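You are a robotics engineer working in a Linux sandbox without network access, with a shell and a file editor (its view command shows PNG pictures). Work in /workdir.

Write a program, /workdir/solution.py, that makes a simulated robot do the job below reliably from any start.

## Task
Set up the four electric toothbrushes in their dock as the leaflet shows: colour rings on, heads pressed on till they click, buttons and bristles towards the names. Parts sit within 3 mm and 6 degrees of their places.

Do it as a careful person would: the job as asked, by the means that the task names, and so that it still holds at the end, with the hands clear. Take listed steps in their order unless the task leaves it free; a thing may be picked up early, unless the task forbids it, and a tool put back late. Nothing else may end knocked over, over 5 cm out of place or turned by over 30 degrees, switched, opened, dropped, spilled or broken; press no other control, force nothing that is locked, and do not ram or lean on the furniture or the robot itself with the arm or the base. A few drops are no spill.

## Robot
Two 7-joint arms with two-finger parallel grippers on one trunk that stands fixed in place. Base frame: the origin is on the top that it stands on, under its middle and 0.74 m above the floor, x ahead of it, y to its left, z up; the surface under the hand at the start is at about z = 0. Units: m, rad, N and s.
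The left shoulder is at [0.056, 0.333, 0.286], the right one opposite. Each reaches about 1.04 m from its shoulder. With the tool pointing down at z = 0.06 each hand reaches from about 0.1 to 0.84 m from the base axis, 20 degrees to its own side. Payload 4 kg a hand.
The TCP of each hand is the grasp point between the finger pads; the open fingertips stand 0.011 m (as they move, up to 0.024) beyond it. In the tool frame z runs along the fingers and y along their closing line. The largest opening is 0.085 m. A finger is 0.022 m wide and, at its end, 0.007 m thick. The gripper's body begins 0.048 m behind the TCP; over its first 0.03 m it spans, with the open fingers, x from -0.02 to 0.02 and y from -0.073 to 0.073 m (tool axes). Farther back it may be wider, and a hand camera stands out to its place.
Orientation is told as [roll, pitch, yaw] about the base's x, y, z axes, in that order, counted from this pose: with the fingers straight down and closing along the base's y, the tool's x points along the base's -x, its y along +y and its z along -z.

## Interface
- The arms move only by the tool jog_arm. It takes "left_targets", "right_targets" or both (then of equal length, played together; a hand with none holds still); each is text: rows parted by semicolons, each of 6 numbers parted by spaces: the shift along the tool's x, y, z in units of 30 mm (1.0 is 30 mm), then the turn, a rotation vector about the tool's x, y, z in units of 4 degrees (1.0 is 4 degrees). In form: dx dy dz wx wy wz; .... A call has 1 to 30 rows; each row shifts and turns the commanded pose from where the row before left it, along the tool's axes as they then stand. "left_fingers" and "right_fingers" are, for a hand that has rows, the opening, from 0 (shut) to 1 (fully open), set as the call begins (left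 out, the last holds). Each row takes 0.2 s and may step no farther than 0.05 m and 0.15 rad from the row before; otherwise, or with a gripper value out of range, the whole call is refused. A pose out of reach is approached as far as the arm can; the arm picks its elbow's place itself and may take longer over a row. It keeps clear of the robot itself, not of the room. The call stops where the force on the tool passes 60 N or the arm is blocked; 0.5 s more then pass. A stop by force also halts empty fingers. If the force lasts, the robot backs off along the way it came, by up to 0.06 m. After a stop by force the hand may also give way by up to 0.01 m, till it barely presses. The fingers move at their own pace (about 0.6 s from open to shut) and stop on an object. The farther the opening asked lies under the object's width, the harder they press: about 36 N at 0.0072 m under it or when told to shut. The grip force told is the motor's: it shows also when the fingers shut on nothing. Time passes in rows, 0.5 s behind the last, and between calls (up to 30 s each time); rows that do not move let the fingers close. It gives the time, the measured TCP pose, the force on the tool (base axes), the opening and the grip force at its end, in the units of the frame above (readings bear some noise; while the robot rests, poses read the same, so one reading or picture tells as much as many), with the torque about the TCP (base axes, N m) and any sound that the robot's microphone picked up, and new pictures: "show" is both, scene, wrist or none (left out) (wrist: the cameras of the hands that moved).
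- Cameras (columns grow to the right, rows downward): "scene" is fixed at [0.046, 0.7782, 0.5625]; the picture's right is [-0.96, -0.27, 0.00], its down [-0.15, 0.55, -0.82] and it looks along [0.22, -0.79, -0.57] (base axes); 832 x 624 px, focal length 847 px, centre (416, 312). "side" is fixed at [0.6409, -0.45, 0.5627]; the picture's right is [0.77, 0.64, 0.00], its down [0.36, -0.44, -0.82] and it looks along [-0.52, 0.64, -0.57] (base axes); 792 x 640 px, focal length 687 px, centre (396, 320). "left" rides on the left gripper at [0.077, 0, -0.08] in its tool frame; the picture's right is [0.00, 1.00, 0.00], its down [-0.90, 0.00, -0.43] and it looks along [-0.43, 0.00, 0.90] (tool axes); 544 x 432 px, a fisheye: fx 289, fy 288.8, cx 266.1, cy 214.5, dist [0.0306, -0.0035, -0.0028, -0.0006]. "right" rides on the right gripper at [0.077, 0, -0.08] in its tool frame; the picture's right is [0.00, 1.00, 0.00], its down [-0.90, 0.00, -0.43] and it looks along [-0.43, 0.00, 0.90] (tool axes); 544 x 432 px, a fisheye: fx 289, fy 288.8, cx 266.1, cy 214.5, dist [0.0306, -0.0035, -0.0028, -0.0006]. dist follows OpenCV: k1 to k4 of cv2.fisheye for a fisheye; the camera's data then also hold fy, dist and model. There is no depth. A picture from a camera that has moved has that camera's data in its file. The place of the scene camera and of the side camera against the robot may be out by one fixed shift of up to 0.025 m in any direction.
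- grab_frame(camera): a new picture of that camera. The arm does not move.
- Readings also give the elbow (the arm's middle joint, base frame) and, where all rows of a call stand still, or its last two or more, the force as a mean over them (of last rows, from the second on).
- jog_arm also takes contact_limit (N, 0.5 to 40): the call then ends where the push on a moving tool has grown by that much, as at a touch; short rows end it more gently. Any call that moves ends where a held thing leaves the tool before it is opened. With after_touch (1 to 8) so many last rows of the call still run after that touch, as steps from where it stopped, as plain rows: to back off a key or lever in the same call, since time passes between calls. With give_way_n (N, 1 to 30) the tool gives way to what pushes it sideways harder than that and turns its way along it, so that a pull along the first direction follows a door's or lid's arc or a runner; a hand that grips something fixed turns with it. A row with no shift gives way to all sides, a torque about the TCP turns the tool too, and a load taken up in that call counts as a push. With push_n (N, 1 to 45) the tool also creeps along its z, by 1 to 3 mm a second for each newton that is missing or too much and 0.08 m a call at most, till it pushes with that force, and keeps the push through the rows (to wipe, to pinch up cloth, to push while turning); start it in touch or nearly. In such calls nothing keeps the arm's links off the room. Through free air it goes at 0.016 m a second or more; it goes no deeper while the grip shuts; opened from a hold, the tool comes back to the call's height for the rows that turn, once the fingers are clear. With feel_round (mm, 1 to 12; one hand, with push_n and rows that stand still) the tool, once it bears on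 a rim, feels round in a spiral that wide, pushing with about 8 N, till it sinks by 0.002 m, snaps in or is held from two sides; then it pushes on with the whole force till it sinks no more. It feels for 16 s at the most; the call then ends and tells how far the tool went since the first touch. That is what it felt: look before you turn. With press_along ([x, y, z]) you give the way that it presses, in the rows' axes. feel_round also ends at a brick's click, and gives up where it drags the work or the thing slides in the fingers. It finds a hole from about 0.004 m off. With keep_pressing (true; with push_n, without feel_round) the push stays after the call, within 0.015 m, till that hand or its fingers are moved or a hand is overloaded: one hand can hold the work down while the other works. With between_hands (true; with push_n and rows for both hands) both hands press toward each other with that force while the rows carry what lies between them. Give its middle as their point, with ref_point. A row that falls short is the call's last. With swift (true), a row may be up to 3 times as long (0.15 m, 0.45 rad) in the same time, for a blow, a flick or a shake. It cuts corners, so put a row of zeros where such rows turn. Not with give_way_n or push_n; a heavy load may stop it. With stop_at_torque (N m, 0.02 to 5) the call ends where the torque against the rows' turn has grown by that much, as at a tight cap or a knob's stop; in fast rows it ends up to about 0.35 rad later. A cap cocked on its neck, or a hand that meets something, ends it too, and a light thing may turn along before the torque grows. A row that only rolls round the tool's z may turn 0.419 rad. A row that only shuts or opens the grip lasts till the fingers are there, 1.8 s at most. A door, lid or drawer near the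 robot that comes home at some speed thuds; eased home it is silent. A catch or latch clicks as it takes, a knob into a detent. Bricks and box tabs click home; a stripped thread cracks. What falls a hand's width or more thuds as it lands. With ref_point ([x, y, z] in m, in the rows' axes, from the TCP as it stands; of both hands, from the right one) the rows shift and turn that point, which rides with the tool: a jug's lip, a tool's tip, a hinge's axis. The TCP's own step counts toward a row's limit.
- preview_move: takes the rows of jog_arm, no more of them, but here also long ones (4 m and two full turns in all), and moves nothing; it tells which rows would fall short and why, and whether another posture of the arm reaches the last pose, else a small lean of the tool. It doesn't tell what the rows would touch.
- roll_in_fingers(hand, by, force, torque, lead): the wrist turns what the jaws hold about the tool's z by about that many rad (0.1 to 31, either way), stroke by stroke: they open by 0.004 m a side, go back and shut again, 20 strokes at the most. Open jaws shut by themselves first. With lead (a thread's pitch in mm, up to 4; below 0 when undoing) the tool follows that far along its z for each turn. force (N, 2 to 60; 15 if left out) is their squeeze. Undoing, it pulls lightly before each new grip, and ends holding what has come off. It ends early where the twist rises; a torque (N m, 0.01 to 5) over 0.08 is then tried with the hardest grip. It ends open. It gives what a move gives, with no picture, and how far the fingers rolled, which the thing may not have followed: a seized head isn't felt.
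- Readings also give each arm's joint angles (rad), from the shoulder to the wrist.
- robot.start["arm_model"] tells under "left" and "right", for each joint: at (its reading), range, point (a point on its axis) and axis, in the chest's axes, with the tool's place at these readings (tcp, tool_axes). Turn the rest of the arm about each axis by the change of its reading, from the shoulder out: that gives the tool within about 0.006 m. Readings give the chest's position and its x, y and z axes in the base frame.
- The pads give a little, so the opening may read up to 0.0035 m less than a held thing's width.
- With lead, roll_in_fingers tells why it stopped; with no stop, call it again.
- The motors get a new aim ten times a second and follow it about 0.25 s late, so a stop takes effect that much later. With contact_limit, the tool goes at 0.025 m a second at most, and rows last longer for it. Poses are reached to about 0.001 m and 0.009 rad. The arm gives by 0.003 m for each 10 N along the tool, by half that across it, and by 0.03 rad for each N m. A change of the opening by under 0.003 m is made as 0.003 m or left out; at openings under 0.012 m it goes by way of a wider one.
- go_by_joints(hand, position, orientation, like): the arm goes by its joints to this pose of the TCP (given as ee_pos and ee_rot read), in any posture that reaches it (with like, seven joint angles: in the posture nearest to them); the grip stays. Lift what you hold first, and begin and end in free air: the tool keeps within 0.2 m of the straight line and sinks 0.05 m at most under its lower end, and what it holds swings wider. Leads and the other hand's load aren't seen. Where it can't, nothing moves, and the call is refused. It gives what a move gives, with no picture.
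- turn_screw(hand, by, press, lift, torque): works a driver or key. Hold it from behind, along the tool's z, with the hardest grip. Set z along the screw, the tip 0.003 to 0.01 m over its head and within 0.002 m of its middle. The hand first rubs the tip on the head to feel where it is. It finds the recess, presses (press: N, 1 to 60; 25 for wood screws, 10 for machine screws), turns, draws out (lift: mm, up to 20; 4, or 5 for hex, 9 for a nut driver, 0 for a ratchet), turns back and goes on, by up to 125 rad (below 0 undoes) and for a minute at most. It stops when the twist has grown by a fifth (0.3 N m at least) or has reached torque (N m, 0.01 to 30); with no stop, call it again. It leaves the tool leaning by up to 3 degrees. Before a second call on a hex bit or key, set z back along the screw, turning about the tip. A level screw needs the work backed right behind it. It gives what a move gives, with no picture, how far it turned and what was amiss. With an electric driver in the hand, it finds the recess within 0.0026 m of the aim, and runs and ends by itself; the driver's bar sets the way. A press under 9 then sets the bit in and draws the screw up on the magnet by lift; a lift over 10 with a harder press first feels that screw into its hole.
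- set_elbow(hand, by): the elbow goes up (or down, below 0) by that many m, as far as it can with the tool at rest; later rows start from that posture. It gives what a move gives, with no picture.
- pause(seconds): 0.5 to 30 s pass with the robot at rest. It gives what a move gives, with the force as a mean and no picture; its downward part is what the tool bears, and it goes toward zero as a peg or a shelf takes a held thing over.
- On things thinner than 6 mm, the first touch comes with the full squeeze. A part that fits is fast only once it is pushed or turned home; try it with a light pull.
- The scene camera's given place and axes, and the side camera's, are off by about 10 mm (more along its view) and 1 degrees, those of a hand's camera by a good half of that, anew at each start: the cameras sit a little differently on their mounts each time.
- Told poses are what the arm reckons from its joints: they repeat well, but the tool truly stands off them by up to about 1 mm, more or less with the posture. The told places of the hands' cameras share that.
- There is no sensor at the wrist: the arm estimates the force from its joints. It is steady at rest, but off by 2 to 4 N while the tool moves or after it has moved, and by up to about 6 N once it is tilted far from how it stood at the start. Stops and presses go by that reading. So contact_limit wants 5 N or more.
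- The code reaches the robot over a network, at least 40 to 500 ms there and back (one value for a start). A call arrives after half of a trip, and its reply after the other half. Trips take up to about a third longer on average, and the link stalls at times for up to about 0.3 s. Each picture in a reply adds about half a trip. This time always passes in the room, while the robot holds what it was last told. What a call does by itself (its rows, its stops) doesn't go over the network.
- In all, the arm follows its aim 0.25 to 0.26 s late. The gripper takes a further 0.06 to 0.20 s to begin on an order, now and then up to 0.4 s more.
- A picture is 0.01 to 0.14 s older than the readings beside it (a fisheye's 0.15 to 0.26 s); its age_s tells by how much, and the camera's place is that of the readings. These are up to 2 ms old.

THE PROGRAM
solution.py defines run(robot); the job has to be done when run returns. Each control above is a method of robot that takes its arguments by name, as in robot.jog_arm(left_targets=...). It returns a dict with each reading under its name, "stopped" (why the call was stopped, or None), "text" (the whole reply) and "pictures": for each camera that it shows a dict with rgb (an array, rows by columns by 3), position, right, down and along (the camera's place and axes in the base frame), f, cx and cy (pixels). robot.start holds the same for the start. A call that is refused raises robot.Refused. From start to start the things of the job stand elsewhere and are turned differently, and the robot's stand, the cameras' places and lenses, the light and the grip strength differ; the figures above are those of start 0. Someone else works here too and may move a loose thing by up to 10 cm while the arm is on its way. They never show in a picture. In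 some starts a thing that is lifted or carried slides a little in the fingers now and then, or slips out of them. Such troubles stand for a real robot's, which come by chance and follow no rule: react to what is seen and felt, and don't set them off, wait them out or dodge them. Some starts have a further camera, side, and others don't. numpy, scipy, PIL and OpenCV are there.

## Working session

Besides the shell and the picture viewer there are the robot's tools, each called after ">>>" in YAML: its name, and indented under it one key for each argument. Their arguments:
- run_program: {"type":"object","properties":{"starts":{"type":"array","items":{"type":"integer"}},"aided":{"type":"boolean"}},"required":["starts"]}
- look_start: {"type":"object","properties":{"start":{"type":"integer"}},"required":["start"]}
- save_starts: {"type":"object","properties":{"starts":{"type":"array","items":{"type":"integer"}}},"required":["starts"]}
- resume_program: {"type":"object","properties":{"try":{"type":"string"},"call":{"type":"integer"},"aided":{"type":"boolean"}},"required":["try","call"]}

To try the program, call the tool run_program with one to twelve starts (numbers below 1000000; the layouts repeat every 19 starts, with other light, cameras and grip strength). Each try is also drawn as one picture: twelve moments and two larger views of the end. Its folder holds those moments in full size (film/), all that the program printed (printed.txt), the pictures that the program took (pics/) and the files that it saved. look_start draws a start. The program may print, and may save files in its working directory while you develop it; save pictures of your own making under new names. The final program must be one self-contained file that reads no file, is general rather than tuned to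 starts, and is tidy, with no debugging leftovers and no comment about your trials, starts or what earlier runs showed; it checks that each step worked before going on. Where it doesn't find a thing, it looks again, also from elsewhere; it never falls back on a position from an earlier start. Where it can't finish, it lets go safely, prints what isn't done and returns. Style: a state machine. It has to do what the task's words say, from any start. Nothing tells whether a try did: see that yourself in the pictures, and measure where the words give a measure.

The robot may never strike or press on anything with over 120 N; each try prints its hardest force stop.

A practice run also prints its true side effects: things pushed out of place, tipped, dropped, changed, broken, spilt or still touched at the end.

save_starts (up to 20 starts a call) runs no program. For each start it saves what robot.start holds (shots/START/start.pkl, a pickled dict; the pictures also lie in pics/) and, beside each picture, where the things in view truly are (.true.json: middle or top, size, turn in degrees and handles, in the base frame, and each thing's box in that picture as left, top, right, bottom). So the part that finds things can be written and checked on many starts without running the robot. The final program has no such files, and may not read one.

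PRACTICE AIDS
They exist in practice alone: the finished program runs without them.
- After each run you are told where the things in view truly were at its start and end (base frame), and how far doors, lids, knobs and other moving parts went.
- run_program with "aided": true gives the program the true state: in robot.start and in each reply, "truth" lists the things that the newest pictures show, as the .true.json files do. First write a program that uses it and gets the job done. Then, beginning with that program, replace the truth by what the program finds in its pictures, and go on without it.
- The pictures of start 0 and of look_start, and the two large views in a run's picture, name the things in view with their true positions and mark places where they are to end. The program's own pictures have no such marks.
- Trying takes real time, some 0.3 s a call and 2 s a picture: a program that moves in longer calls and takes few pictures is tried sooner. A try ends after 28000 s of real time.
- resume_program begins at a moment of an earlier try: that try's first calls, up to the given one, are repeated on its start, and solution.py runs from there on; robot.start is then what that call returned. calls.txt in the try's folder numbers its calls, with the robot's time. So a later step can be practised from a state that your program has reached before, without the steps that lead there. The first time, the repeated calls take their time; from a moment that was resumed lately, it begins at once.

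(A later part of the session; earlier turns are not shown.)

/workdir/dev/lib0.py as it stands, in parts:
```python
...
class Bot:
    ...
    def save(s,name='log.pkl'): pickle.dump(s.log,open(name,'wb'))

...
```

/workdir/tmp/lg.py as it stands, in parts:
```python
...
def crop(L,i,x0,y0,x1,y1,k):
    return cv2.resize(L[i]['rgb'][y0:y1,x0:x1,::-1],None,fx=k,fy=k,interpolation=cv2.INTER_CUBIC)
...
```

>>> run_program:
  starts: [133,134,135,136,137,138,139,140,141,142,143,144]

```text
start 133: the program ran to its end; ended at 868 s after 377 calls; force stops 0; side effects: none; picture: runs/040_start133/film.png
truly, at the start (base frame, m): toothbrush dock middle [0.289, 0.225, 0.017], turned -171.0 degrees; black toothbrush handle middle [0.152, 0.419, 0.085], turned -41.0 degrees; red brush ring middle [0.183, -0.172, 0.004], turned 162.0 degrees; white toothbrush handle middle [0.328, 0.351, 0.085], turned -123.0 degrees; purple brush ring middle [0.242, 0.081, 0.004], turned 161.0 degrees; pink toothbrush handle middle [0.151, 0.335, 0.085], turned -19.0 degrees; yellow brush ring middle [0.298, -0.219, 0.004], turned 1.0 degrees; green toothbrush handle middle [0.38, 0.344, 0.085], turned -80.0 degrees; blue brush ring middle [0.303, 0.082, 0.004], turned 50.0 degrees; fresh brush head middle [0.197, 0.012, 0.05], turned -81.0 degrees; fresh brush head middle [0.203, -0.028, 0.05], turned -81.0 degrees; fresh brush head middle [0.209, -0.067, 0.05], turned -81.0 degrees; fresh brush head middle [0.215, -0.107, 0.05], turned -81.0 degrees; leaflet middle [0.594, 0.145, 0.133], turned -91.0 degrees; ninth socket switch middle [0.809, -0.255, 0.287], turned to -7.0 degrees (shut -7.0, open 7.0); brush head holder middle [0.208, -0.047, 0.014],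 turned -81.0 degrees
truly, at the end (base frame, m): toothbrush dock middle [0.289, 0.225, 0.017], turned -171.0 degrees; black toothbrush handle middle [0.38, 0.232, 0.105], turned -170.0 degrees; red brush ring middle [0.379, 0.233, 0.164], turned -128.0 degrees; white toothbrush handle middle [0.32, 0.223, 0.105], turned -170.0 degrees; purple brush ring middle [0.32, 0.222, 0.164], turned -144.0 degrees; pink toothbrush handle middle [0.261, 0.212, 0.105], turned -171.0 degrees; yellow brush ring middle [0.261, 0.213, 0.164], turned -83.0 degrees; green toothbrush handle middle [0.202, 0.202, 0.105], turned -170.0 degrees; blue brush ring middle [0.202, 0.202, 0.164], turned 64.0 degrees; fresh brush head middle [0.379, 0.234, 0.206], turned -171.0 degrees; fresh brush head middle [0.32, 0.225, 0.207], turned -172.0 degrees; fresh brush head middle [0.261, 0.214, 0.207], turned -173.0 degrees; fresh brush head middle [0.202, 0.204, 0.206], turned -169.0 degrees
truly, parts that move: ninth socket switch turns from -7 (shut) to 7 (open) degrees: -7 at the start, -7 to -7 on the way, -7 at the end
All four toothbrushes are set up.

start 134: the program ran to its end; ended at 952 s after 453 calls; force stops 0; side effects: none; picture: runs/040_start134/film.png
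truly, at the start (base frame, m): toothbrush dock middle [0.18, 0.149, 0.017], turned -171.0 degrees; black toothbrush handle middle [0.122, 0.25, 0.085], turned -93.0 degrees; red brush ring middle [0.352, -0.232, 0.004], turned 35.0 degrees; white toothbrush handle middle [0.279, 0.266, 0.085], turned -104.0 degrees; purple brush ring middle [0.163, -0.034, 0.004], turned 107.0 degrees; pink toothbrush handle middle [0.206, 0.303, 0.085], turned -52.0 degrees; yellow brush ring middle [0.151, -0.298, 0.004], turned 59.0 degrees; green toothbrush handle middle [0.188, 0.407, 0.085], turned -72.0 degrees; blue brush ring middle [0.171, 0.004, 0.004], turned -53.0 degrees; fresh brush head middle [0.226, -0.08, 0.05], turned -84.0 degrees; fresh brush head middle [0.231, -0.12, 0.05], turned -84.0 degrees; fresh brush head middle [0.235, -0.16, 0.05], turned -84.0 degrees; fresh brush head middle [0.239, -0.2, 0.05], turned -84.0 degrees; leaflet middle [0.534, 0.027, 0.133], turned -72.0 degrees; snake plant middle [0.645, -0.44, 0.25], turned -90.0 degrees; ninth socket switch middle [0.809, -0.305, 0.287], turned to -7.0 degrees (shut -7.0, open 7.0)
truly, at the end (base frame, m): toothbrush dock middle [0.18, 0.149, 0.017], turned -171.0 degrees; black toothbrush handle middle [0.269, 0.155, 0.105], turned -168.0 degrees; red brush ring middle [0.27, 0.155, 0.164], turned -61.0 degrees; white toothbrush handle middle [0.211, 0.145, 0.105], turned -168.0 degrees; purple brush ring middle [0.211, 0.145, 0.164], turned 152.0 degrees; pink toothbrush handle middle [0.151, 0.136, 0.105], turned -170.0 degrees; yellow brush ring middle [0.151, 0.137, 0.164], turned 21.0 degrees; green toothbrush handle middle [0.092, 0.128, 0.105], turned -173.0 degrees; blue brush ring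 middle [0.091, 0.128, 0.164], turned 1.0 degrees; fresh brush head middle [0.269, 0.157, 0.207], turned -173.0 degrees; fresh brush head middle [0.091, 0.13, 0.208], turned -159.0 degrees; fresh brush head middle [0.211, 0.147, 0.206], turned 169.0 degrees; fresh brush head middle [0.15, 0.138, 0.207], turned -172.0 degrees
truly, parts that move: ninth socket switch turns from -7 (shut) to 7 (open) degrees: -7 at the start, -7 to -7 on the way, -7 at the end; tenth socket switch turns from -7 (shut) to 7 (open) degrees: 7 at the start, 7 to 7 on the way, 7 at the end
Trouble in GRASP: something is not where it was
All four toothbrushes are set up.

start 135: the program ran to its end; ended at 965 s after 431 calls; force stops 0; side effects: none; picture: runs/040_start135/film.png
truly, at the start (base frame, m): toothbrush dock middle [0.35, -0.286, 0.017], turned -45.0 degrees; black toothbrush handle middle [0.327, -0.13, 0.085], turned -29.0 degrees; red brush ring middle [0.434, -0.241, 0.004], turned 143.0 degrees; white toothbrush handle middle [0.172, -0.132, 0.085], turned -83.0 degrees; purple brush ring middle [0.26, -0.313, 0.004], turned -149.0 degrees; pink toothbrush handle middle [0.257, -0.138, 0.085], turned 25.0 degrees; yellow brush ring middle [0.381, -0.539, 0.004], turned -177.0 degrees; green toothbrush handle middle [0.247, -0.04, 0.085], turned -73.0 degrees; blue brush ring middle [0.469, -0.562, 0.004], turned -111.0 degrees; fresh brush head middle [0.495, -0.414, 0.05], turned -59.0 degrees; fresh brush head middle [0.515, -0.448, 0.05], turned -59.0 degrees; fresh brush head middle [0.536, -0.483, 0.05], turned -59.0 degrees; fresh brush head middle [0.556, -0.517, 0.05], turned -59.0 degrees; leaflet middle [0.604, -0.154, 0.133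], turned -42.0 degrees; brush head holder middle [0.527, -0.465, 0.014], turned -59.0 degrees
truly, at the end (base frame, m): toothbrush dock middle [0.35, -0.286, 0.017], turned -45.0 degrees; black toothbrush handle middle [0.293, -0.216, 0.105], turned -45.0 degrees; red brush ring middle [0.292, -0.217, 0.164], turned 142.0 degrees; white toothbrush handle middle [0.335, -0.259, 0.105], turned -44.0 degrees; purple brush ring middle [0.335, -0.259, 0.164], turned 114.0 degrees; pink toothbrush handle middle [0.377, -0.302, 0.105], turned -46.0 degrees; yellow brush ring middle [0.377, -0.301, 0.164], turned -102.0 degrees; green toothbrush handle middle [0.42, -0.344, 0.105], turned -46.0 degrees; blue brush ring middle [0.421, -0.344, 0.164], turned -80.0 degrees; fresh brush head middle [0.333, -0.261, 0.207], turned -45.0 degrees; fresh brush head middle [0.376, -0.303, 0.207], turned -44.0 degrees; fresh brush head middle [0.42, -0.346, 0.207], turned -43.0 degrees; fresh brush head middle [0.291, -0.218, 0.207], turned -46.0 degrees
Trouble in GRASP: stopped in row 6 (left hand): the held thing left the tool; the commanded pose is now the measured one
Trouble in CARRY: stopped (left hand): the held thing left the tool; the commanded pose is now the measured one
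All four toothbrushes are set up.

start 136: the program ran to its end; ended at 864 s after 380 calls; force stops 0; side effects: none; picture: runs/040_start136/film.png
truly, at the start (base frame, m): toothbrush dock middle [0.243, 0.067, 0.017], turned -91.0 degrees; black toothbrush handle middle [0.158, 0.314, 0.085], turned -93.0 degrees; red brush ring middle [0.329, -0.252, 0.004], turned 130.0 degrees; white toothbrush handle middle [0.313, 0.23, 0.085], turned -126.0 degrees; purple brush ring middle [0.34, 0.164, 0.004], turned -16.0 degrees; pink toothbrush handle middle [0.145, 0.203, 0.085], turned -28.0 degrees; yellow brush ring middle [0.321, -0.008, 0.004], turned -123.0 degrees; green toothbrush handle middle [0.223, 0.352, 0.085], turned -82.0 degrees; blue brush ring middle [0.41, -0.357, 0.004], turned 147.0 degrees; fresh brush head middle [0.212, -0.187, 0.05], turned -115.0 degrees; fresh brush head middle [0.195, -0.223, 0.05], turned -115.0 degrees; fresh brush head middle [0.178, -0.26, 0.05], turned -115.0 degrees; fresh brush head middle [0.162, -0.296, 0.05], turned -115.0 degrees; leaflet middle [0.55, 0.005, 0.133], turned -103.0 degrees; snake plant middle [0.645, -0.49, 0.25], turned -90.0 degrees; brush head holder middle [0.189, -0.242, 0.014], turned -115.0 degrees
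truly, at the end (base frame, m): toothbrush dock middle [0.243, 0.067, 0.017], turned -91.0 degrees; black toothbrush handle middle [0.253, 0.157, 0.105], turned -89.0 degrees; red brush ring middle [0.254, 0.157, 0.164], turned 69.0 degrees; white toothbrush handle middle [0.251, 0.097, 0.105], turned -91.0 degrees; purple brush ring middle [0.25, 0.097, 0.164], turned -16.0 degrees; pink toothbrush handle middle [0.251, 0.037, 0.105], turned -92.0 degrees; yellow brush ring middle [0.251, 0.037, 0.164], turned -167.0 degrees; green toothbrush handle middle [0.249, -0.023, 0.105], turned -92.0 degrees; blue brush ring middle [0.25, -0.023, 0.164], turned -125.0 degrees; fresh brush head middle [0.251, 0.157, 0.207], turned -90.0 degrees; fresh brush head middle [0.249, 0.097, 0.207], turned -89.0 degrees; fresh brush head middle [0.249, 0.037, 0.206], turned -89.0 degrees; fresh brush head middle [0.247, -0.023, 0.207], turned -93.0 degrees
All four toothbrushes are set up.

start 137: the program ran to its end; ended at 926 s after 444 calls; force stops 0; side effects: none; picture: runs/040_start137/film.png
truly, at the start (base frame, m): toothbrush dock middle [0.169, 0.035, 0.017], turned 108.0 degrees; black toothbrush handle middle [0.197, 0.34, 0.085], turned -77.0 degrees; red brush ring middle [0.363, -0.048, 0.004], turned -35.0 degrees; white toothbrush handle middle [0.324, 0.177, 0.085], turned -96.0 degrees; purple brush ring middle [0.307, -0.08, 0.004], turned 144.0 degrees; pink toothbrush handle middle [0.159, 0.261, 0.085], turned -74.0 degrees; yellow brush ring middle [0.037, -0.09, 0.004], turned -7.0 degrees; green toothbrush handle middle [0.233, 0.23, 0.085], turned -84.0 degrees; blue brush ring middle [0.185, -0.197, 0.004], turned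 22.0 degrees; fresh brush head middle [0.291, -0.154, 0.05], turned -67.0 degrees; fresh brush head middle [0.307, -0.191, 0.05], turned -67.0 degrees; fresh brush head middle [0.323, -0.227, 0.05], turned -67.0 degrees; fresh brush head middle [0.339, -0.264, 0.05], turned -67.0 degrees; leaflet middle [0.55, 0.059, 0.133], turned -100.0 degrees; brush head holder middle [0.317, -0.208, 0.014], turned -67.0 degrees; snake plant middle [0.645, -0.49, 0.25], turned -90.0 degrees
truly, at the end (base frame, m): toothbrush dock middle [0.169, 0.035, 0.017], turned 108.0 degrees; black toothbrush handle middle [0.189, -0.052, 0.105], turned 109.0 degrees; red brush ring middle [0.189, -0.052, 0.164], turned -144.0 degrees; white toothbrush handle middle [0.17, 0.005, 0.105], turned 108.0 degrees; purple brush ring middle [0.171, 0.005, 0.164], turned 165.0 degrees; pink toothbrush handle middle [0.153, 0.061, 0.105], turned 108.0 degrees; yellow brush ring middle [0.153, 0.061, 0.164], turned -34.0 degrees; green toothbrush handle middle [0.134, 0.118, 0.105], turned 107.0 degrees; blue brush ring middle [0.134, 0.118, 0.164], turned 179.0 degrees; fresh brush head middle [0.19, -0.052, 0.207], turned 109.0 degrees; fresh brush head middle [0.155, 0.061, 0.207], turned 104.0 degrees; fresh brush head middle [0.136, 0.12, 0.207], turned 107.0 degrees; fresh brush head middle [0.172, 0.006, 0.207], turned 109.0 degrees
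Trouble in CARRY: stopped (right hand): the held thing left the tool; the commanded pose is now the measured one
All four toothbrushes are set up.

start 138: the program ran to its end; ended at 695 s after 363 calls; force stops 0; side effects: none; picture: runs/040_start138/film.png
truly, at the start (base frame, m): toothbrush dock middle [0.191, 0.235, 0.017], turned -84.0 degrees; black toothbrush handle middle [0.051, 0.504, 0.085], turned -44.0 degrees; red brush ring middle [0.07, 0.039, 0.004], turned 69.0 degrees; white toothbrush handle middle [0.319, 0.317, 0.085], turned -118.0 degrees; purple brush ring middle [0.074, 0.181, 0.004], turned 77.0 degrees; pink toothbrush handle middle [0.132, 0.459, 0.085], turned -74.0 degrees; yellow brush ring middle [0.094, -0.134, 0.004], turned 113.0 degrees; green toothbrush handle middle [0.229, 0.492, 0.085], turned -120.0 degrees; blue brush ring middle [-0.043, 0.21, 0.004], turned -86.0 degrees; fresh brush head middle [0.22, 0.051, 0.05], turned -111.0 degrees; fresh brush head middle [0.206, 0.014, 0.05], turned -111.0 degrees; fresh brush head middle [0.192, -0.023, 0.05], turned -111.0 degrees; fresh brush head middle [0.178, -0.061, 0.05], turned -111.0 degrees; leaflet middle [0.47, 0.36, 0.133], turned -94.0 degrees; brush head holder middle [0.201, -0.005, 0.014], turned -111.0 degrees; ninth socket switch middle [0.709, -0.155, 0.287], turned to -7.0 degrees (shut -7.0, open 7.0)
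truly, at the end (base frame, m): toothbrush dock middle [0.191, 0.235, 0.017], turned -84.0 degrees; black toothbrush handle middle [0.19, 0.326, 0.105], turned -84.0 degrees; red brush ring middle [0.19, 0.326, 0.164], turned -15.0 degrees; white toothbrush handle middle [0.195, 0.266, 0.105], turned -82.0 degrees; purple brush ring middle [0.196, 0.266, 0.164], turned 68.0 degrees; pink toothbrush handle middle [0.202, 0.206, 0.105], turned -83.0 degrees; yellow brush ring middle [0.203, 0.206, 0.164], turned -16.0 degrees; green toothbrush handle middle [0.21, 0.147, 0.105], turned -84.0 degrees; blue brush ring middle [0.21, 0.147, 0.164], turned -112.0 degrees; fresh brush head middle [0.194, 0.266, 0.207], turned -84.0 degrees; fresh brush head middle [0.2, 0.206, 0.207], turned -83.0 degrees; fresh brush head middle [0.208, 0.146, 0.206], turned -83.0 degrees; fresh brush head middle [0.188, 0.326, 0.206], turned -84.0 degrees
truly, parts that move: ninth socket switch turns from -7 (shut) to 7 (open) degrees: -7 at the start, -7 to -7 on the way, -7 at the end; hobby room window sash turns from 0 (shut) to 80 (open) degrees: 0 at the start, 0 to 0 on the way, 0 at the end
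All four toothbrushes are set up.

start 139: the program ran to its end; ended at 929 s after 450 calls; force stops 0; side effects: none; picture: runs/040_start139/film.png
truly, at the start (base frame, m): toothbrush dock middle [0.34, -0.245, 0.017], turned -5.0 degrees; black toothbrush handle middle [0.07, -0.205, 0.085], turned -48.0 degrees; red brush ring middle [0.627, -0.555, 0.004], turned 86.0 degrees; white toothbrush handle middle [0.177, -0.137, 0.085], turned -81.0 degrees; purple brush ring middle [0.305, -0.457, 0.004], turned 141.0 degrees; pink toothbrush handle middle [0.131, -0.195, 0.085], turned 18.0 degrees; yellow brush ring middle [0.388, -0.47, 0.004], turned -143.0 degrees; green toothbrush handle middle [0.072, -0.057, 0.085], turned -25.0 degrees; blue brush ring middle [0.563, -0.337, 0.004], turned -145.0 degrees; fresh brush head middle [0.452, -0.427, 0.05], turned -22.0 degrees; fresh brush head middle [0.489, -0.442, 0.05], turned -22.0 degrees; fresh brush head middle [0.527, -0.456, 0.05], turned -22.0 degrees; fresh brush head middle [0.564, -0.471, 0.05], turned -22.0 degrees; leaflet middle [0.566, -0.069, 0.133], turned -56.0 degrees; brush head holder middle [0.509, -0.447, 0.014], turned -22.0 degrees
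truly, at the end (base frame, m): toothbrush dock middle [0.341, -0.245, 0.017], turned -5.0 degrees; black toothbrush handle middle [0.251, -0.229, 0.105], turned -4.0 degrees; red brush ring middle [0.252, -0.229, 0.164], turned -115.0 degrees; white toothbrush handle middle [0.312, -0.234, 0.105], turned -3.0 degrees; purple brush ring middle [0.313, -0.234, 0.164], turned -157.0 degrees; pink toothbrush handle middle [0.372, -0.239, 0.105], turned -7.0 degrees; yellow brush ring middle [0.372, -0.239, 0.164], turned -73.0 degrees; green toothbrush handle middle [0.431, -0.244, 0.105], turned -7.0 degrees; blue brush ring middle [0.431, -0.245, 0.164], turned -135.0 degrees; fresh brush head middle [0.251, -0.231, 0.207], turned -7.0 degrees; fresh brush head middle [0.312, -0.236, 0.206], turned -4.0 degrees; fresh brush head middle [0.372, -0.241, 0.206], turned -4.0 degrees; fresh brush head middle [0.431, -0.246, 0.206], turned -7.0 degrees
truly, parts that move: tenth socket switch turns from -7 (shut) to 7 (open) degrees: 7 at the start, 7 to 7 on the way, 7 at the end
Trouble in CARRY: stopped (left hand): the held thing left the tool; the commanded pose is now the measured one
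Trouble in INSERT: stopped in row 4 (left hand): the held thing left the tool; the commanded pose is now the measured one
All four toothbrushes are set up.

start 140: the program ran to its end; ended at 1019 s after 445 calls; force stops 0; side effects: none; picture: runs/040_start140/film.png
truly, at the start (base frame, m): toothbrush dock middle [0.249, 0.211, 0.017], turned 10.0 degrees; black toothbrush handle middle [0.16, 0.37, 0.085], turned -59.0 degrees; red brush ring middle [0.314, 0.053, 0.004], turned -110.0 degrees; white toothbrush handle middle [0.298, 0.354, 0.085], turned -130.0 degrees; purple brush ring middle [0.146, -0.171, 0.004], turned -13.0 degrees; pink toothbrush handle middle [0.226, 0.376, 0.085], turned -74.0 degrees; yellow brush ring middle [0.207, 0.033, 0.004], turned 12.0 degrees; green toothbrush handle middle [0.182, 0.315, 0.085], turned -111.0 degrees; blue brush ring middle [0.254, 0.094, 0.004], turned 63.0 degrees; fresh brush head middle [0.25, -0.068, 0.05], turned -87.0 degrees; fresh brush head middle [0.252, -0.108, 0.05], turned -87.0 degrees; fresh brush head middle [0.254, -0.147, 0.05], turned -87.0 degrees; fresh brush head middle [0.256, -0.187, 0.05], turned -87.0 degrees; brush head holder middle [0.255, -0.127, 0.014], turned -87.0 degrees; leaflet middle [0.558, 0.15, 0.133], turned -94.0 degrees
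truly, at the end (base frame, m): toothbrush dock middle [0.249, 0.211, 0.017], turned 10.0 degrees; black toothbrush handle middle [0.159, 0.204, 0.105], turned 8.0 degrees; red brush ring middle [0.159, 0.205, 0.164], turned -69.0 degrees; white toothbrush handle middle [0.219, 0.214, 0.105], turned 10.0 degrees; purple brush ring middle [0.219, 0.214, 0.164], turned 134.0 degrees; pink toothbrush handle middle [0.278, 0.224, 0.105], turned 10.0 degrees; yellow brush ring middle [0.278, 0.223, 0.164], turned 66.0 degrees; green toothbrush handle middle [0.337, 0.233, 0.105], turned 11.0 degrees; blue brush ring middle [0.337, 0.233, 0.164], turned 147.0 degrees; fresh brush head middle [0.16, 0.202, 0.206], turned 8.0 degrees; fresh brush head middle [0.219, 0.212, 0.207], turned 9.0 degrees; fresh brush head middle [0.337, 0.231, 0.206], turned 8.0 degrees; fresh brush head middle [0.278, 0.222, 0.207], turned 9.0 degrees
All four toothbrushes are set up.

start 141: the program ran to its end; ended at 1008 s after 390 calls; force stops 0; side effects: none; picture: runs/040_start141/film.png
truly, at the start (base frame, m): toothbrush dock middle [0.291, -0.187, 0.017], turned 28.0 degrees; black toothbrush handle middle [0.04, -0.111, 0.085], turned -4.0 degrees; red brush ring middle [0.466, -0.577, 0.004], turned 125.0 degrees; white toothbrush handle middle [0.246, -0.042, 0.085], turned -98.0 degrees; purple brush ring middle [0.544, -0.46, 0.004], turned 135.0 degrees; pink toothbrush handle middle [0.116, -0.257, 0.085], turned -44.0 degrees; yellow brush ring middle [0.597, -0.529, 0.004], turned 76.0 degrees; green toothbrush handle middle [0.104, -0.051, 0.085], turned -77.0 degrees; blue brush ring middle [0.404, -0.594, 0.004], turned 172.0 degrees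; fresh brush head middle [0.506, -0.214, 0.05], turned -51.0 degrees; fresh brush head middle [0.531, -0.245, 0.05], turned -51.0 degrees; fresh brush head middle [0.557, -0.276, 0.05], turned -51.0 degrees; fresh brush head middle [0.582, -0.306, 0.05], turned -51.0 degrees; leaflet middle [0.547, 0.003, 0.133], turned -47.0 degrees; brush head holder middle [0.545, -0.259, 0.014], turned -51.0 degrees; ninth socket switch middle [0.964, -0.104, 0.287], turned to -7.0 degrees (shut -7.0, open 7.0)
truly, at the end (base frame, m): toothbrush dock middle [0.291, -0.187, 0.017], turned 28.0 degrees; black toothbrush handle middle [0.207, -0.223, 0.105], turned 28.0 degrees; red brush ring middle [0.207, -0.223, 0.164], turned 109.0 degrees; white toothbrush handle middle [0.261, -0.194, 0.105], turned 28.0 degrees; purple brush ring middle [0.261, -0.194, 0.164], turned -91.0 degrees; pink toothbrush handle middle [0.314, -0.166, 0.105], turned 27.0 degrees; yellow brush ring middle [0.314, -0.166, 0.164], turned 165.0 degrees; green toothbrush handle middle [0.368, -0.138, 0.105], turned 27.0 degrees; blue brush ring middle [0.368, -0.139, 0.164], turned -161.0 degrees; fresh brush head middle [0.208, -0.224, 0.207], turned 29.0 degrees; fresh brush head middle [0.369, -0.139, 0.207], turned 27.0 degrees; fresh brush head middle [0.262, -0.196, 0.207], turned 28.0 degrees; fresh brush head middle [0.315, -0.168, 0.207], turned 27.0 degrees
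truly, parts that move: ninth socket switch turns from -7 (shut) to 7 (open) degrees: -7 at the start, -7 to -7 on the way, -7 at the end
The dock, the holder or the leaflet was not found; looking again.
All four toothbrushes are set up.

start 142: the program ran to its end; ended at 740 s after 357 calls; force stops 0; side effects: none; picture: runs/040_start142/film.png
truly, at the start (base frame, m): toothbrush dock middle [0.318, -0.093, 0.017], turned 30.0 degrees; black toothbrush handle middle [0.114, 0.137, 0.085], turned -86.0 degrees; red brush ring middle [0.163, -0.258, 0.004], turned 88.0 degrees; white toothbrush handle middle [0.328, 0.15, 0.085], turned -119.0 degrees; purple brush ring middle [0.224, 0.109, 0.004], turned 168.0 degrees; pink toothbrush handle middle [0.107, 0.082, 0.085], turned -26.0 degrees; yellow brush ring middle [0.4, -0.225, 0.004], turned 132.0 degrees; green toothbrush handle middle [0.224, 0.205, 0.085], turned -106.0 degrees; blue brush ring middle [0.352, -0.308, 0.004], turned -89.0 degrees; fresh brush head middle [0.288, -0.241, 0.05], turned -89.0 degrees; fresh brush head middle [0.289, -0.281, 0.05], turned -89.0 degrees; fresh brush head middle [0.289, -0.321, 0.05], turned -89.0 degrees; fresh brush head middle [0.29, -0.361, 0.05], turned -89.0 degrees; leaflet middle [0.582, -0.132, 0.133], turned -86.0 degrees; snake plant middle [0.645, -0.59, 0.25], turned -90.0 degrees; ninth socket switch middle [0.809, -0.455, 0.287], turned to -7.0 degrees (shut -7.0, open 7.0)
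truly, at the end (base frame, m): toothbrush dock middle [0.318, -0.093, 0.017], turned 30.0 degrees; black toothbrush handle middle [0.237, -0.131, 0.105], turned 29.0 degrees; red brush ring middle [0.236, -0.131, 0.164], turned 104.0 degrees; white toothbrush handle middle [0.289, -0.101, 0.105], turned 33.0 degrees; purple brush ring middle [0.289, -0.1, 0.164], turned 61.0 degrees; pink toothbrush handle middle [0.34, -0.071, 0.105], turned 30.0 degrees; yellow brush ring middle [0.34, -0.071, 0.164], turned 133.0 degrees; green toothbrush handle middle [0.392, -0.041, 0.105], turned 29.0 degrees; blue brush ring middle [0.391, -0.041, 0.164], turned -73.0 degrees; fresh brush head middle [0.29, -0.102, 0.206], turned 31.0 degrees; fresh brush head middle [0.393, -0.043, 0.206], turned 33.0 degrees; fresh brush head middle [0.238, -0.133, 0.207], turned 31.0 degrees; fresh brush head middle [0.341, -0.073, 0.207], turned 29.0 degrees
truly, parts that move: ninth socket switch turns from -7 (shut) to 7 (open) degrees: -7 at the start, -7 to -7 on the way, -7 at the end; tenth socket switch turns from -7 (shut) to 7 (open) degrees: 7 at the start, 7 to 7 on the way, 7 at the end
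All four toothbrushes are set up.

start 143: the program ran to its end; ended at 821 s after 360 calls; force stops 0; side effects: none; picture: runs/040_start143/film.png
truly, at the start (base frame, m): toothbrush dock middle [0.208, 0.109, 0.017], turned -88.0 degrees; black toothbrush handle middle [0.299, 0.362, 0.085], turned -45.0 degrees; red brush ring middle [0.056, 0.175, 0.004], turned -2.0 degrees; white toothbrush handle middle [0.255, 0.288, 0.085], turned -83.0 degrees; purple brush ring middle [0.305, 0.156, 0.004], turned -179.0 degrees; pink toothbrush handle middle [0.153, 0.313, 0.085], turned -69.0 degrees; yellow brush ring middle [0.104, -0.033, 0.004], turned 176.0 degrees; green toothbrush handle middle [0.135, 0.397, 0.085], turned -112.0 degrees; blue brush ring middle [0.111, 0.102, 0.004], turned 69.0 degrees; fresh brush head middle [0.258, -0.068, 0.05], turned -98.0 degrees; fresh brush head middle [0.252, -0.107, 0.05], turned -98.0 degrees; fresh brush head middle [0.247, -0.147, 0.05], turned -98.0 degrees; fresh brush head middle [0.241, -0.186, 0.05], turned -98.0 degrees; leaflet middle [0.486, 0.12, 0.133], turned -78.0 degrees; brush head holder middle [0.252, -0.127, 0.014], turned -98.0 degrees; ninth socket switch middle [0.759, -0.305, 0.287], turned to -7.0 degrees (shut -7.0, open 7.0)
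truly, at the end (base frame, m): toothbrush dock middle [0.208, 0.109, 0.017], turned -88.0 degrees; black toothbrush handle middle [0.213, 0.2, 0.105], turned -89.0 degrees; red brush ring middle [0.213, 0.2, 0.164], turned -134.0 degrees; white toothbrush handle middle [0.214, 0.139, 0.105], turned -89.0 degrees; purple brush ring middle [0.215, 0.14, 0.164], turned -178.0 degrees; pink toothbrush handle middle [0.217, 0.08, 0.105], turned -88.0 degrees; yellow brush ring middle [0.218, 0.08, 0.164], turned 120.0 degrees; green toothbrush handle middle [0.218, 0.019, 0.105], turned -89.0 degrees; blue brush ring middle [0.218, 0.019, 0.164], turned -4.0 degrees; fresh brush head middle [0.216, 0.019, 0.207], turned -91.0 degrees; fresh brush head middle [0.212, 0.139, 0.207], turned -88.0 degrees; fresh brush head middle [0.215, 0.08, 0.206], turned -88.0 degrees; fresh brush head middle [0.211, 0.2, 0.207], turned -88.0 degrees
truly, parts that move: ninth socket switch turns from -7 (shut) to 7 (open) degrees: -7 at the start, -7 to -7 on the way, -7 at the end
Trouble in GRASP: something is not where it was
All four toothbrushes are set up.

start 144: the program ran to its end; ended at 798 s after 371 calls; force stops 0; side effects: none; picture: runs/040_start144/film.png
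truly, at the start (base frame, m): toothbrush dock middle [0.216, 0.009, 0.017], turned 136.0 degrees; black toothbrush handle middle [0.076, 0.214, 0.085], turned -106.0 degrees; red brush ring middle [0.07, -0.182, 0.004], turned 9.0 degrees; white toothbrush handle middle [0.282, 0.181, 0.085], turned -136.0 degrees; purple brush ring middle [0.295, -0.149, 0.004], turned -130.0 degrees; pink toothbrush handle middle [0.198, 0.206, 0.085], turned -65.0 degrees; yellow brush ring middle [0.297, -0.401, 0.004], turned 67.0 degrees; green toothbrush handle middle [0.276, 0.257, 0.085], turned -108.0 degrees; blue brush ring middle [0.321, -0.339, 0.004], turned -176.0 degrees; fresh brush head middle [0.201, -0.157, 0.05], turned -95.0 degrees; fresh brush head middle [0.198, -0.197, 0.05], turned -95.0 degrees; fresh brush head middle [0.195, -0.237, 0.05], turned -95.0 degrees; fresh brush head middle [0.191, -0.277, 0.05], turned -95.0 degrees; leaflet middle [0.49, 0.077, 0.133], turned -91.0 degrees; snake plant middle [0.595, -0.54, 0.25], turned -90.0 degrees; ninth socket switch middle [0.759, -0.405, 0.287], turned to -7.0 degrees (shut -7.0, open 7.0)
truly, at the end (base frame, m): toothbrush dock middle [0.216, 0.009, 0.017], turned 136.0 degrees; black toothbrush handle middle [0.275, -0.06, 0.105], turned 136.0 degrees; red brush ring middle [0.274, -0.06, 0.164], turned 55.0 degrees; white toothbrush handle middle [0.232, -0.018, 0.105], turned 135.0 degrees; purple brush ring middle [0.232, -0.018, 0.164], turned -128.0 degrees; pink toothbrush handle middle [0.188, 0.024, 0.105], turned 135.0 degrees; yellow brush ring middle [0.189, 0.024, 0.164], turned -39.0 degrees; green toothbrush handle middle [0.146, 0.066, 0.105], turned 135.0 degrees; blue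 brush ring middle [0.146, 0.066, 0.164], turned 50.0 degrees; fresh brush head middle [0.276, -0.058, 0.206], turned 135.0 degrees; fresh brush head middle [0.234, -0.016, 0.207], turned 136.0 degrees; fresh brush head middle [0.19, 0.025, 0.206], turned 136.0 degrees; fresh brush head middle [0.147, 0.067, 0.208], turned 137.0 degrees
truly, parts that move: ninth socket switch turns from -7 (shut) to 7 (open) degrees: -7 at the start, -7 to -7 on the way, -7 at the end; tenth socket switch turns from -7 (shut) to 7 (open) degrees: 7 at the start, 7 to 7 on the way, 7 at the end
All four toothbrushes are set up.
```

```bash
cd /workdir/runs/040_start134; cat printed.txt; awk '{printf "%s:%s:%s ", $1,$2,substr($4,1,1)}' calls.txt | fold -w 200 | tail -22; ls pics | grep png | sort -n | tr '\n' ' '
```

```text
Trouble in GRASP: something is not where it was
All four toothbrushes are set up.
:283.1:p 96:285.3:j 97:286.8:j 98:288.7:j 99:289.7:j 100:291.1:j 101:292.4:j 102:295.4:j 103:296.6:j 104:297.6:j 105:299.4:j 106:304.3:g 107:307.4:g 108:312.1:g 109:315.7:g 110:317.0:j 111:318.0:j 112
:318.3:p 113:320.4:j 114:321.4:j 115:325.6:j 116:326.6:j 117:327.6:j 118:328.9:j 119:330.3:j 120:332.7:j 121:341.4:g 122:345.2:g 123:346.3:j 124:346.6:p 125:348.3:j 126:349.3:j 127:352.3:j 128:353.5:j
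 129:354.5:j 130:356.4:j 131:362.6:g 132:363.8:j 133:364.9:j 134:369.1:g 135:371.7:g 136:373.1:j 137:374.1:j 138:374.4:p 139:376.8:j 140:377.8:j 141:379.6:j 142:380.6:j 143:381.7:j 144:382.9:j 145:384
.4:j 146:386.8:j 147:393.5:g 148:394.6:j 149:395.0:p 150:396.6:j 151:398.4:j 152:402.5:j 153:403.6:j 154:404.6:j 155:406.4:j 156:409.9:g 157:410.8:j 158:411.8:j 159:412.1:p 160:414.6:j 161:415.6:j 162
:417.4:j 163:418.4:j 164:419.5:j 165:420.7:j 166:422.1:j 167:424.5:j 168:426.9:g 169:427.9:j 170:428.3:p 171:430.0:j 172:431.1:j 173:435.4:j 174:436.9:j 175:437.9:j 176:439.7:j 177:445.3:g 178:446.1:j
 179:447.2:j 180:447.4:p 181:449.9:j 182:450.9:j 183:452.8:j 184:453.8:j 185:454.8:j 186:455.8:j 187:457.2:j 188:459.6:j 189:464.2:g 190:465.2:j 191:465.6:p 192:467.2:j 193:469.0:j 194:473.0:j 195:474
.1:j 196:475.1:j 197:476.9:j 198:480.6:g 199:483.3:g 200:486.1:g 201:488.8:g 202:490.2:j 203:491.2:j 204:491.5:p 205:493.9:j 206:495.3:j 207:497.8:j 208:500.4:g 209:501.6:j 210:502.6:j 211:508.1:g 212
:509.1:j 213:514.5:g 214:516.0:j 215:517.0:j 216:517.3:p 217:519.7:j 218:520.9:j 219:522.7:j 220:523.7:j 221:524.7:j 222:526.0:j 223:527.4:j 224:529.8:j 225:532.4:g 226:533.4:j 227:533.9:p 228:535.5:j
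 229:537.2:j 230:541.6:j 231:542.6:j 232:543.6:j 233:545.5:j 234:549.5:g 235:550.6:j 236:551.6:j 237:551.9:p 238:554.1:j 239:555.1:j 240:557.3:j 241:558.4:j 242:559.4:j 243:560.6:j 244:562.1:j 245:564
.3:j 246:570.8:g 247:571.8:j 248:572.4:p 249:574.0:j 250:575.3:j 251:577.9:j 252:579.5:j 253:581.1:j 254:582.8:j 255:584.4:j 256:586.0:j 257:587.6:j 258:589.2:j 259:590.9:j 260:592.5:j 261:594.2:j 262
:595.8:j 263:597.5:j 264:599.1:j 265:600.7:j 266:602.3:j 267:603.4:j 268:604.8:j 269:606.0:j 270:607.9:j 271:612.5:g 272:616.9:g 273:619.6:g 274:622.4:g 275:623.7:j 276:624.7:j 277:625.0:p 278:627.2:j
 279:628.4:j 280:630.6:j 281:631.6:j 282:632.7:j 283:634.0:j 284:635.4:j 285:637.6:j 286:644.3:g 287:645.3:j 288:645.9:p 289:647.6:j 290:649.3:j 291:654.1:j 292:655.9:j 293:657.4:j 294:659.4:j 295:664
.0:j 296:665.8:j 297:667.2:j 298:669.1:j 299:673.5:j 300:675.3:j 301:676.8:j 302:678.6:j 303:683.2:j 304:685.0:j 305:686.5:j 306:688.1:j 307:692.3:j 308:694.0:j 309:695.4:j 310:697.1:j 311:701.9:j 312
:703.7:j 313:705.1:j 314:708.8:j 315:711.5:j 316:713.1:j 317:714.7:j 318:716.3:j 319:718.0:j 320:719.6:j 321:721.4:j 322:723.0:j 323:724.6:j 324:726.3:j 325:727.9:j 326:729.5:j 327:731.1:j 328:732.7:j
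 329:734.4:j 330:735.6:j 331:737.2:j 332:738.3:j 333:740.1:j 334:746.6:g 335:747.5:j 336:748.5:j 337:748.7:p 338:750.9:j 339:751.9:j 340:754.1:j 341:755.2:j 342:756.2:j 343:757.4:j 344:758.8:j 345:761
.1:j 346:767.0:g 347:768.1:j 348:768.6:p 349:770.2:j 350:771.4:j 351:773.9:j 352:775.5:j 353:777.2:j 354:778.8:j 355:780.5:j 356:782.1:j 357:783.8:j 358:785.4:j 359:787.0:j 360:788.6:j 361:790.3:j 362
:791.3:j 363:792.3:j 364:793.5:j 365:795.3:j 366:801.1:g 367:801.9:j 368:803.0:j 369:803.3:p 370:805.5:j 371:806.5:j 372:808.7:j 373:809.7:j 374:810.8:j 375:812.0:j 376:813.5:j 377:815.7:j 378:820.7:g
 379:821.7:j 380:822.3:p 381:823.9:j 382:825.1:j 383:826.6:j 384:827.4:j 385:828.9:j 386:830.3:j 387:831.7:j 388:832.6:j 389:834.0:j 390:835.3:j 391:836.8:j 392:837.6:j 393:839.0:j 394:840.7:j 395:842
.3:j 396:843.4:j 397:844.8:j 398:846.2:j 399:847.6:j 400:848.5:j 401:849.9:j 402:851.1:j 403:853.3:j 404:854.3:j 405:855.8:j 406:857.2:j 407:858.9:j 408:859.7:j 409:861.1:j 410:862.6:j 411:864.1:j 412
:865.1:j 413:866.5:j 414:868.0:j 415:869.4:j 416:870.4:j 417:871.8:j 418:873.0:j 419:875.7:j 420:877.4:j 421:879.0:j 422:880.6:j 423:882.2:j 424:883.8:j 425:885.5:j 426:886.5:j 427:888.1:j 428:889.4:j
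 429:891.2:j 430:898.1:g 431:899.1:j 432:900.5:j 433:901.7:j 434:905.5:j 435:907.1:j 436:908.7:j 437:910.4:j 438:912.0:j 439:913.6:j 440:915.2:j 441:916.8:j 442:918.5:j 443:920.1:j 444:921.7:j 445:923
.3:j 446:924.8:j 447:925.8:j 448:940.5:g 449:941.9:j 450:943.0:j 451:947.5:g 452:951.9:g 000_left.png 000_right.png 000_scene.png 000_side.png 008_right.png 009_right.png 013_right.png 015_right.png 016_right.png 018_right.png 024_left.png 025_left.png 029_left.png 031_left.png 032_left.png 034_left.png 037_left.png 040_left.png 042_left.png 049_right.png 055_right.png 057_right.png 061_right.png 065_right.png 069_right.png 071_right.png 077_right.png 081_right.png 083_right.png 086_right.png 091_right.png 093_right.png 096_right.png 101_right.png 105_right.png 107_right.png 110_right.png 115_right.png 120_right.png 122_right.png 126_right.png 132_right.png 139_left.png 141_left.png 144_left.png 148_left.png 152_left.png 154_left.png 160_left.png 163_left.png 168_left.png 170_left.png 173_left.png 177_left.png 180_left.png 182_left.png 187_left.png 190_left.png 192_left.png 196_left.png 200_left.png 202_left.png 204_left.png 210_left.png 213_left.png 215_left.png 218_left.png 222_left.png 225_left.png 227_left.png 232_left.png 239_right.png 241_right.png 246_right.png 248_right.png 252_right.png 254_right.png 257_right.png 261_right.png 263_right.png 265_right.png 271_right.png 274_right.png 276_right.png 279_right.png 283_right.png 285_right.png 288_right.png 310_right.png 316_left.png 318_left.png 321_left.png 326_left.png 328_left.png 330_left.png 334_left.png 338_left.png 343_left.png 347_left.png 351_left.png 355_left.png 376_left.png 380_left.png 382_left.png 385_left.png 389_left.png 391_left.png 393_left.png 410_left.png 413_left.png 415_left.png 418_left.png 422_left.png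 424_left.png 426_left.png 430_left.png 435_left.png 439_left.png 443_left.png 447_left.png 451_left.png 455_left.png 459_left.png 463_left.png 476_left.png 478_left.png 498_left.png 
```

View /workdir/runs/040_start134/film.png

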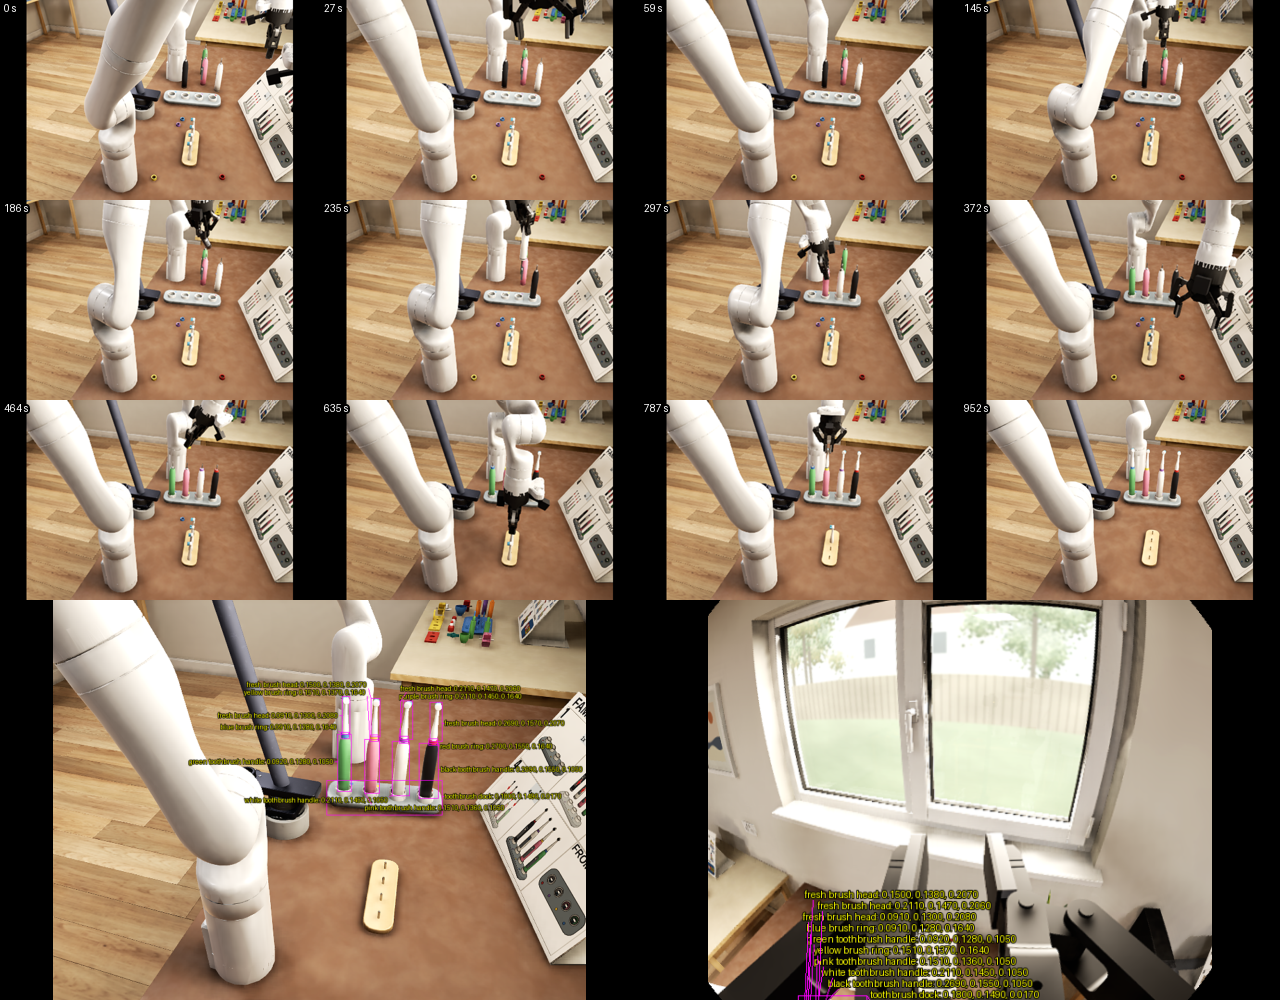

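```bash
cd /workdir/runs/040_start134; python - <<'E'
from PIL import Image, ImageDraw
def m(ns,out,box=(172,150,372,350),z=1.6,cols=4):
    w=int((box[2]-box[0])*z);h=int((box[3]-box[1])*z)
    W=Image.new('RGB',(w*cols,h*((len(ns)+cols-1)//cols)))
    for i,n in enumerate(ns):
        im=Image.open(f'pics/{n}_left.png').crop(box).resize((w,h),Image.BICUBIC); ImageDraw.Draw(im).text((4,4),str(n),fill=(255,255,0)); W.paste(im,((i%cols)*w,(i//cols)*h))
    W.save(out)
m([321,326,328,330,334,338,343,347,351,355,376,380],'/workdir/tmp/v1.png')
m([418,422,424,426,430,435,439,443,447,451,455,459,463,476,478,498],'/workdir/tmp/v2.png')
E
```

```text
(no output)
```

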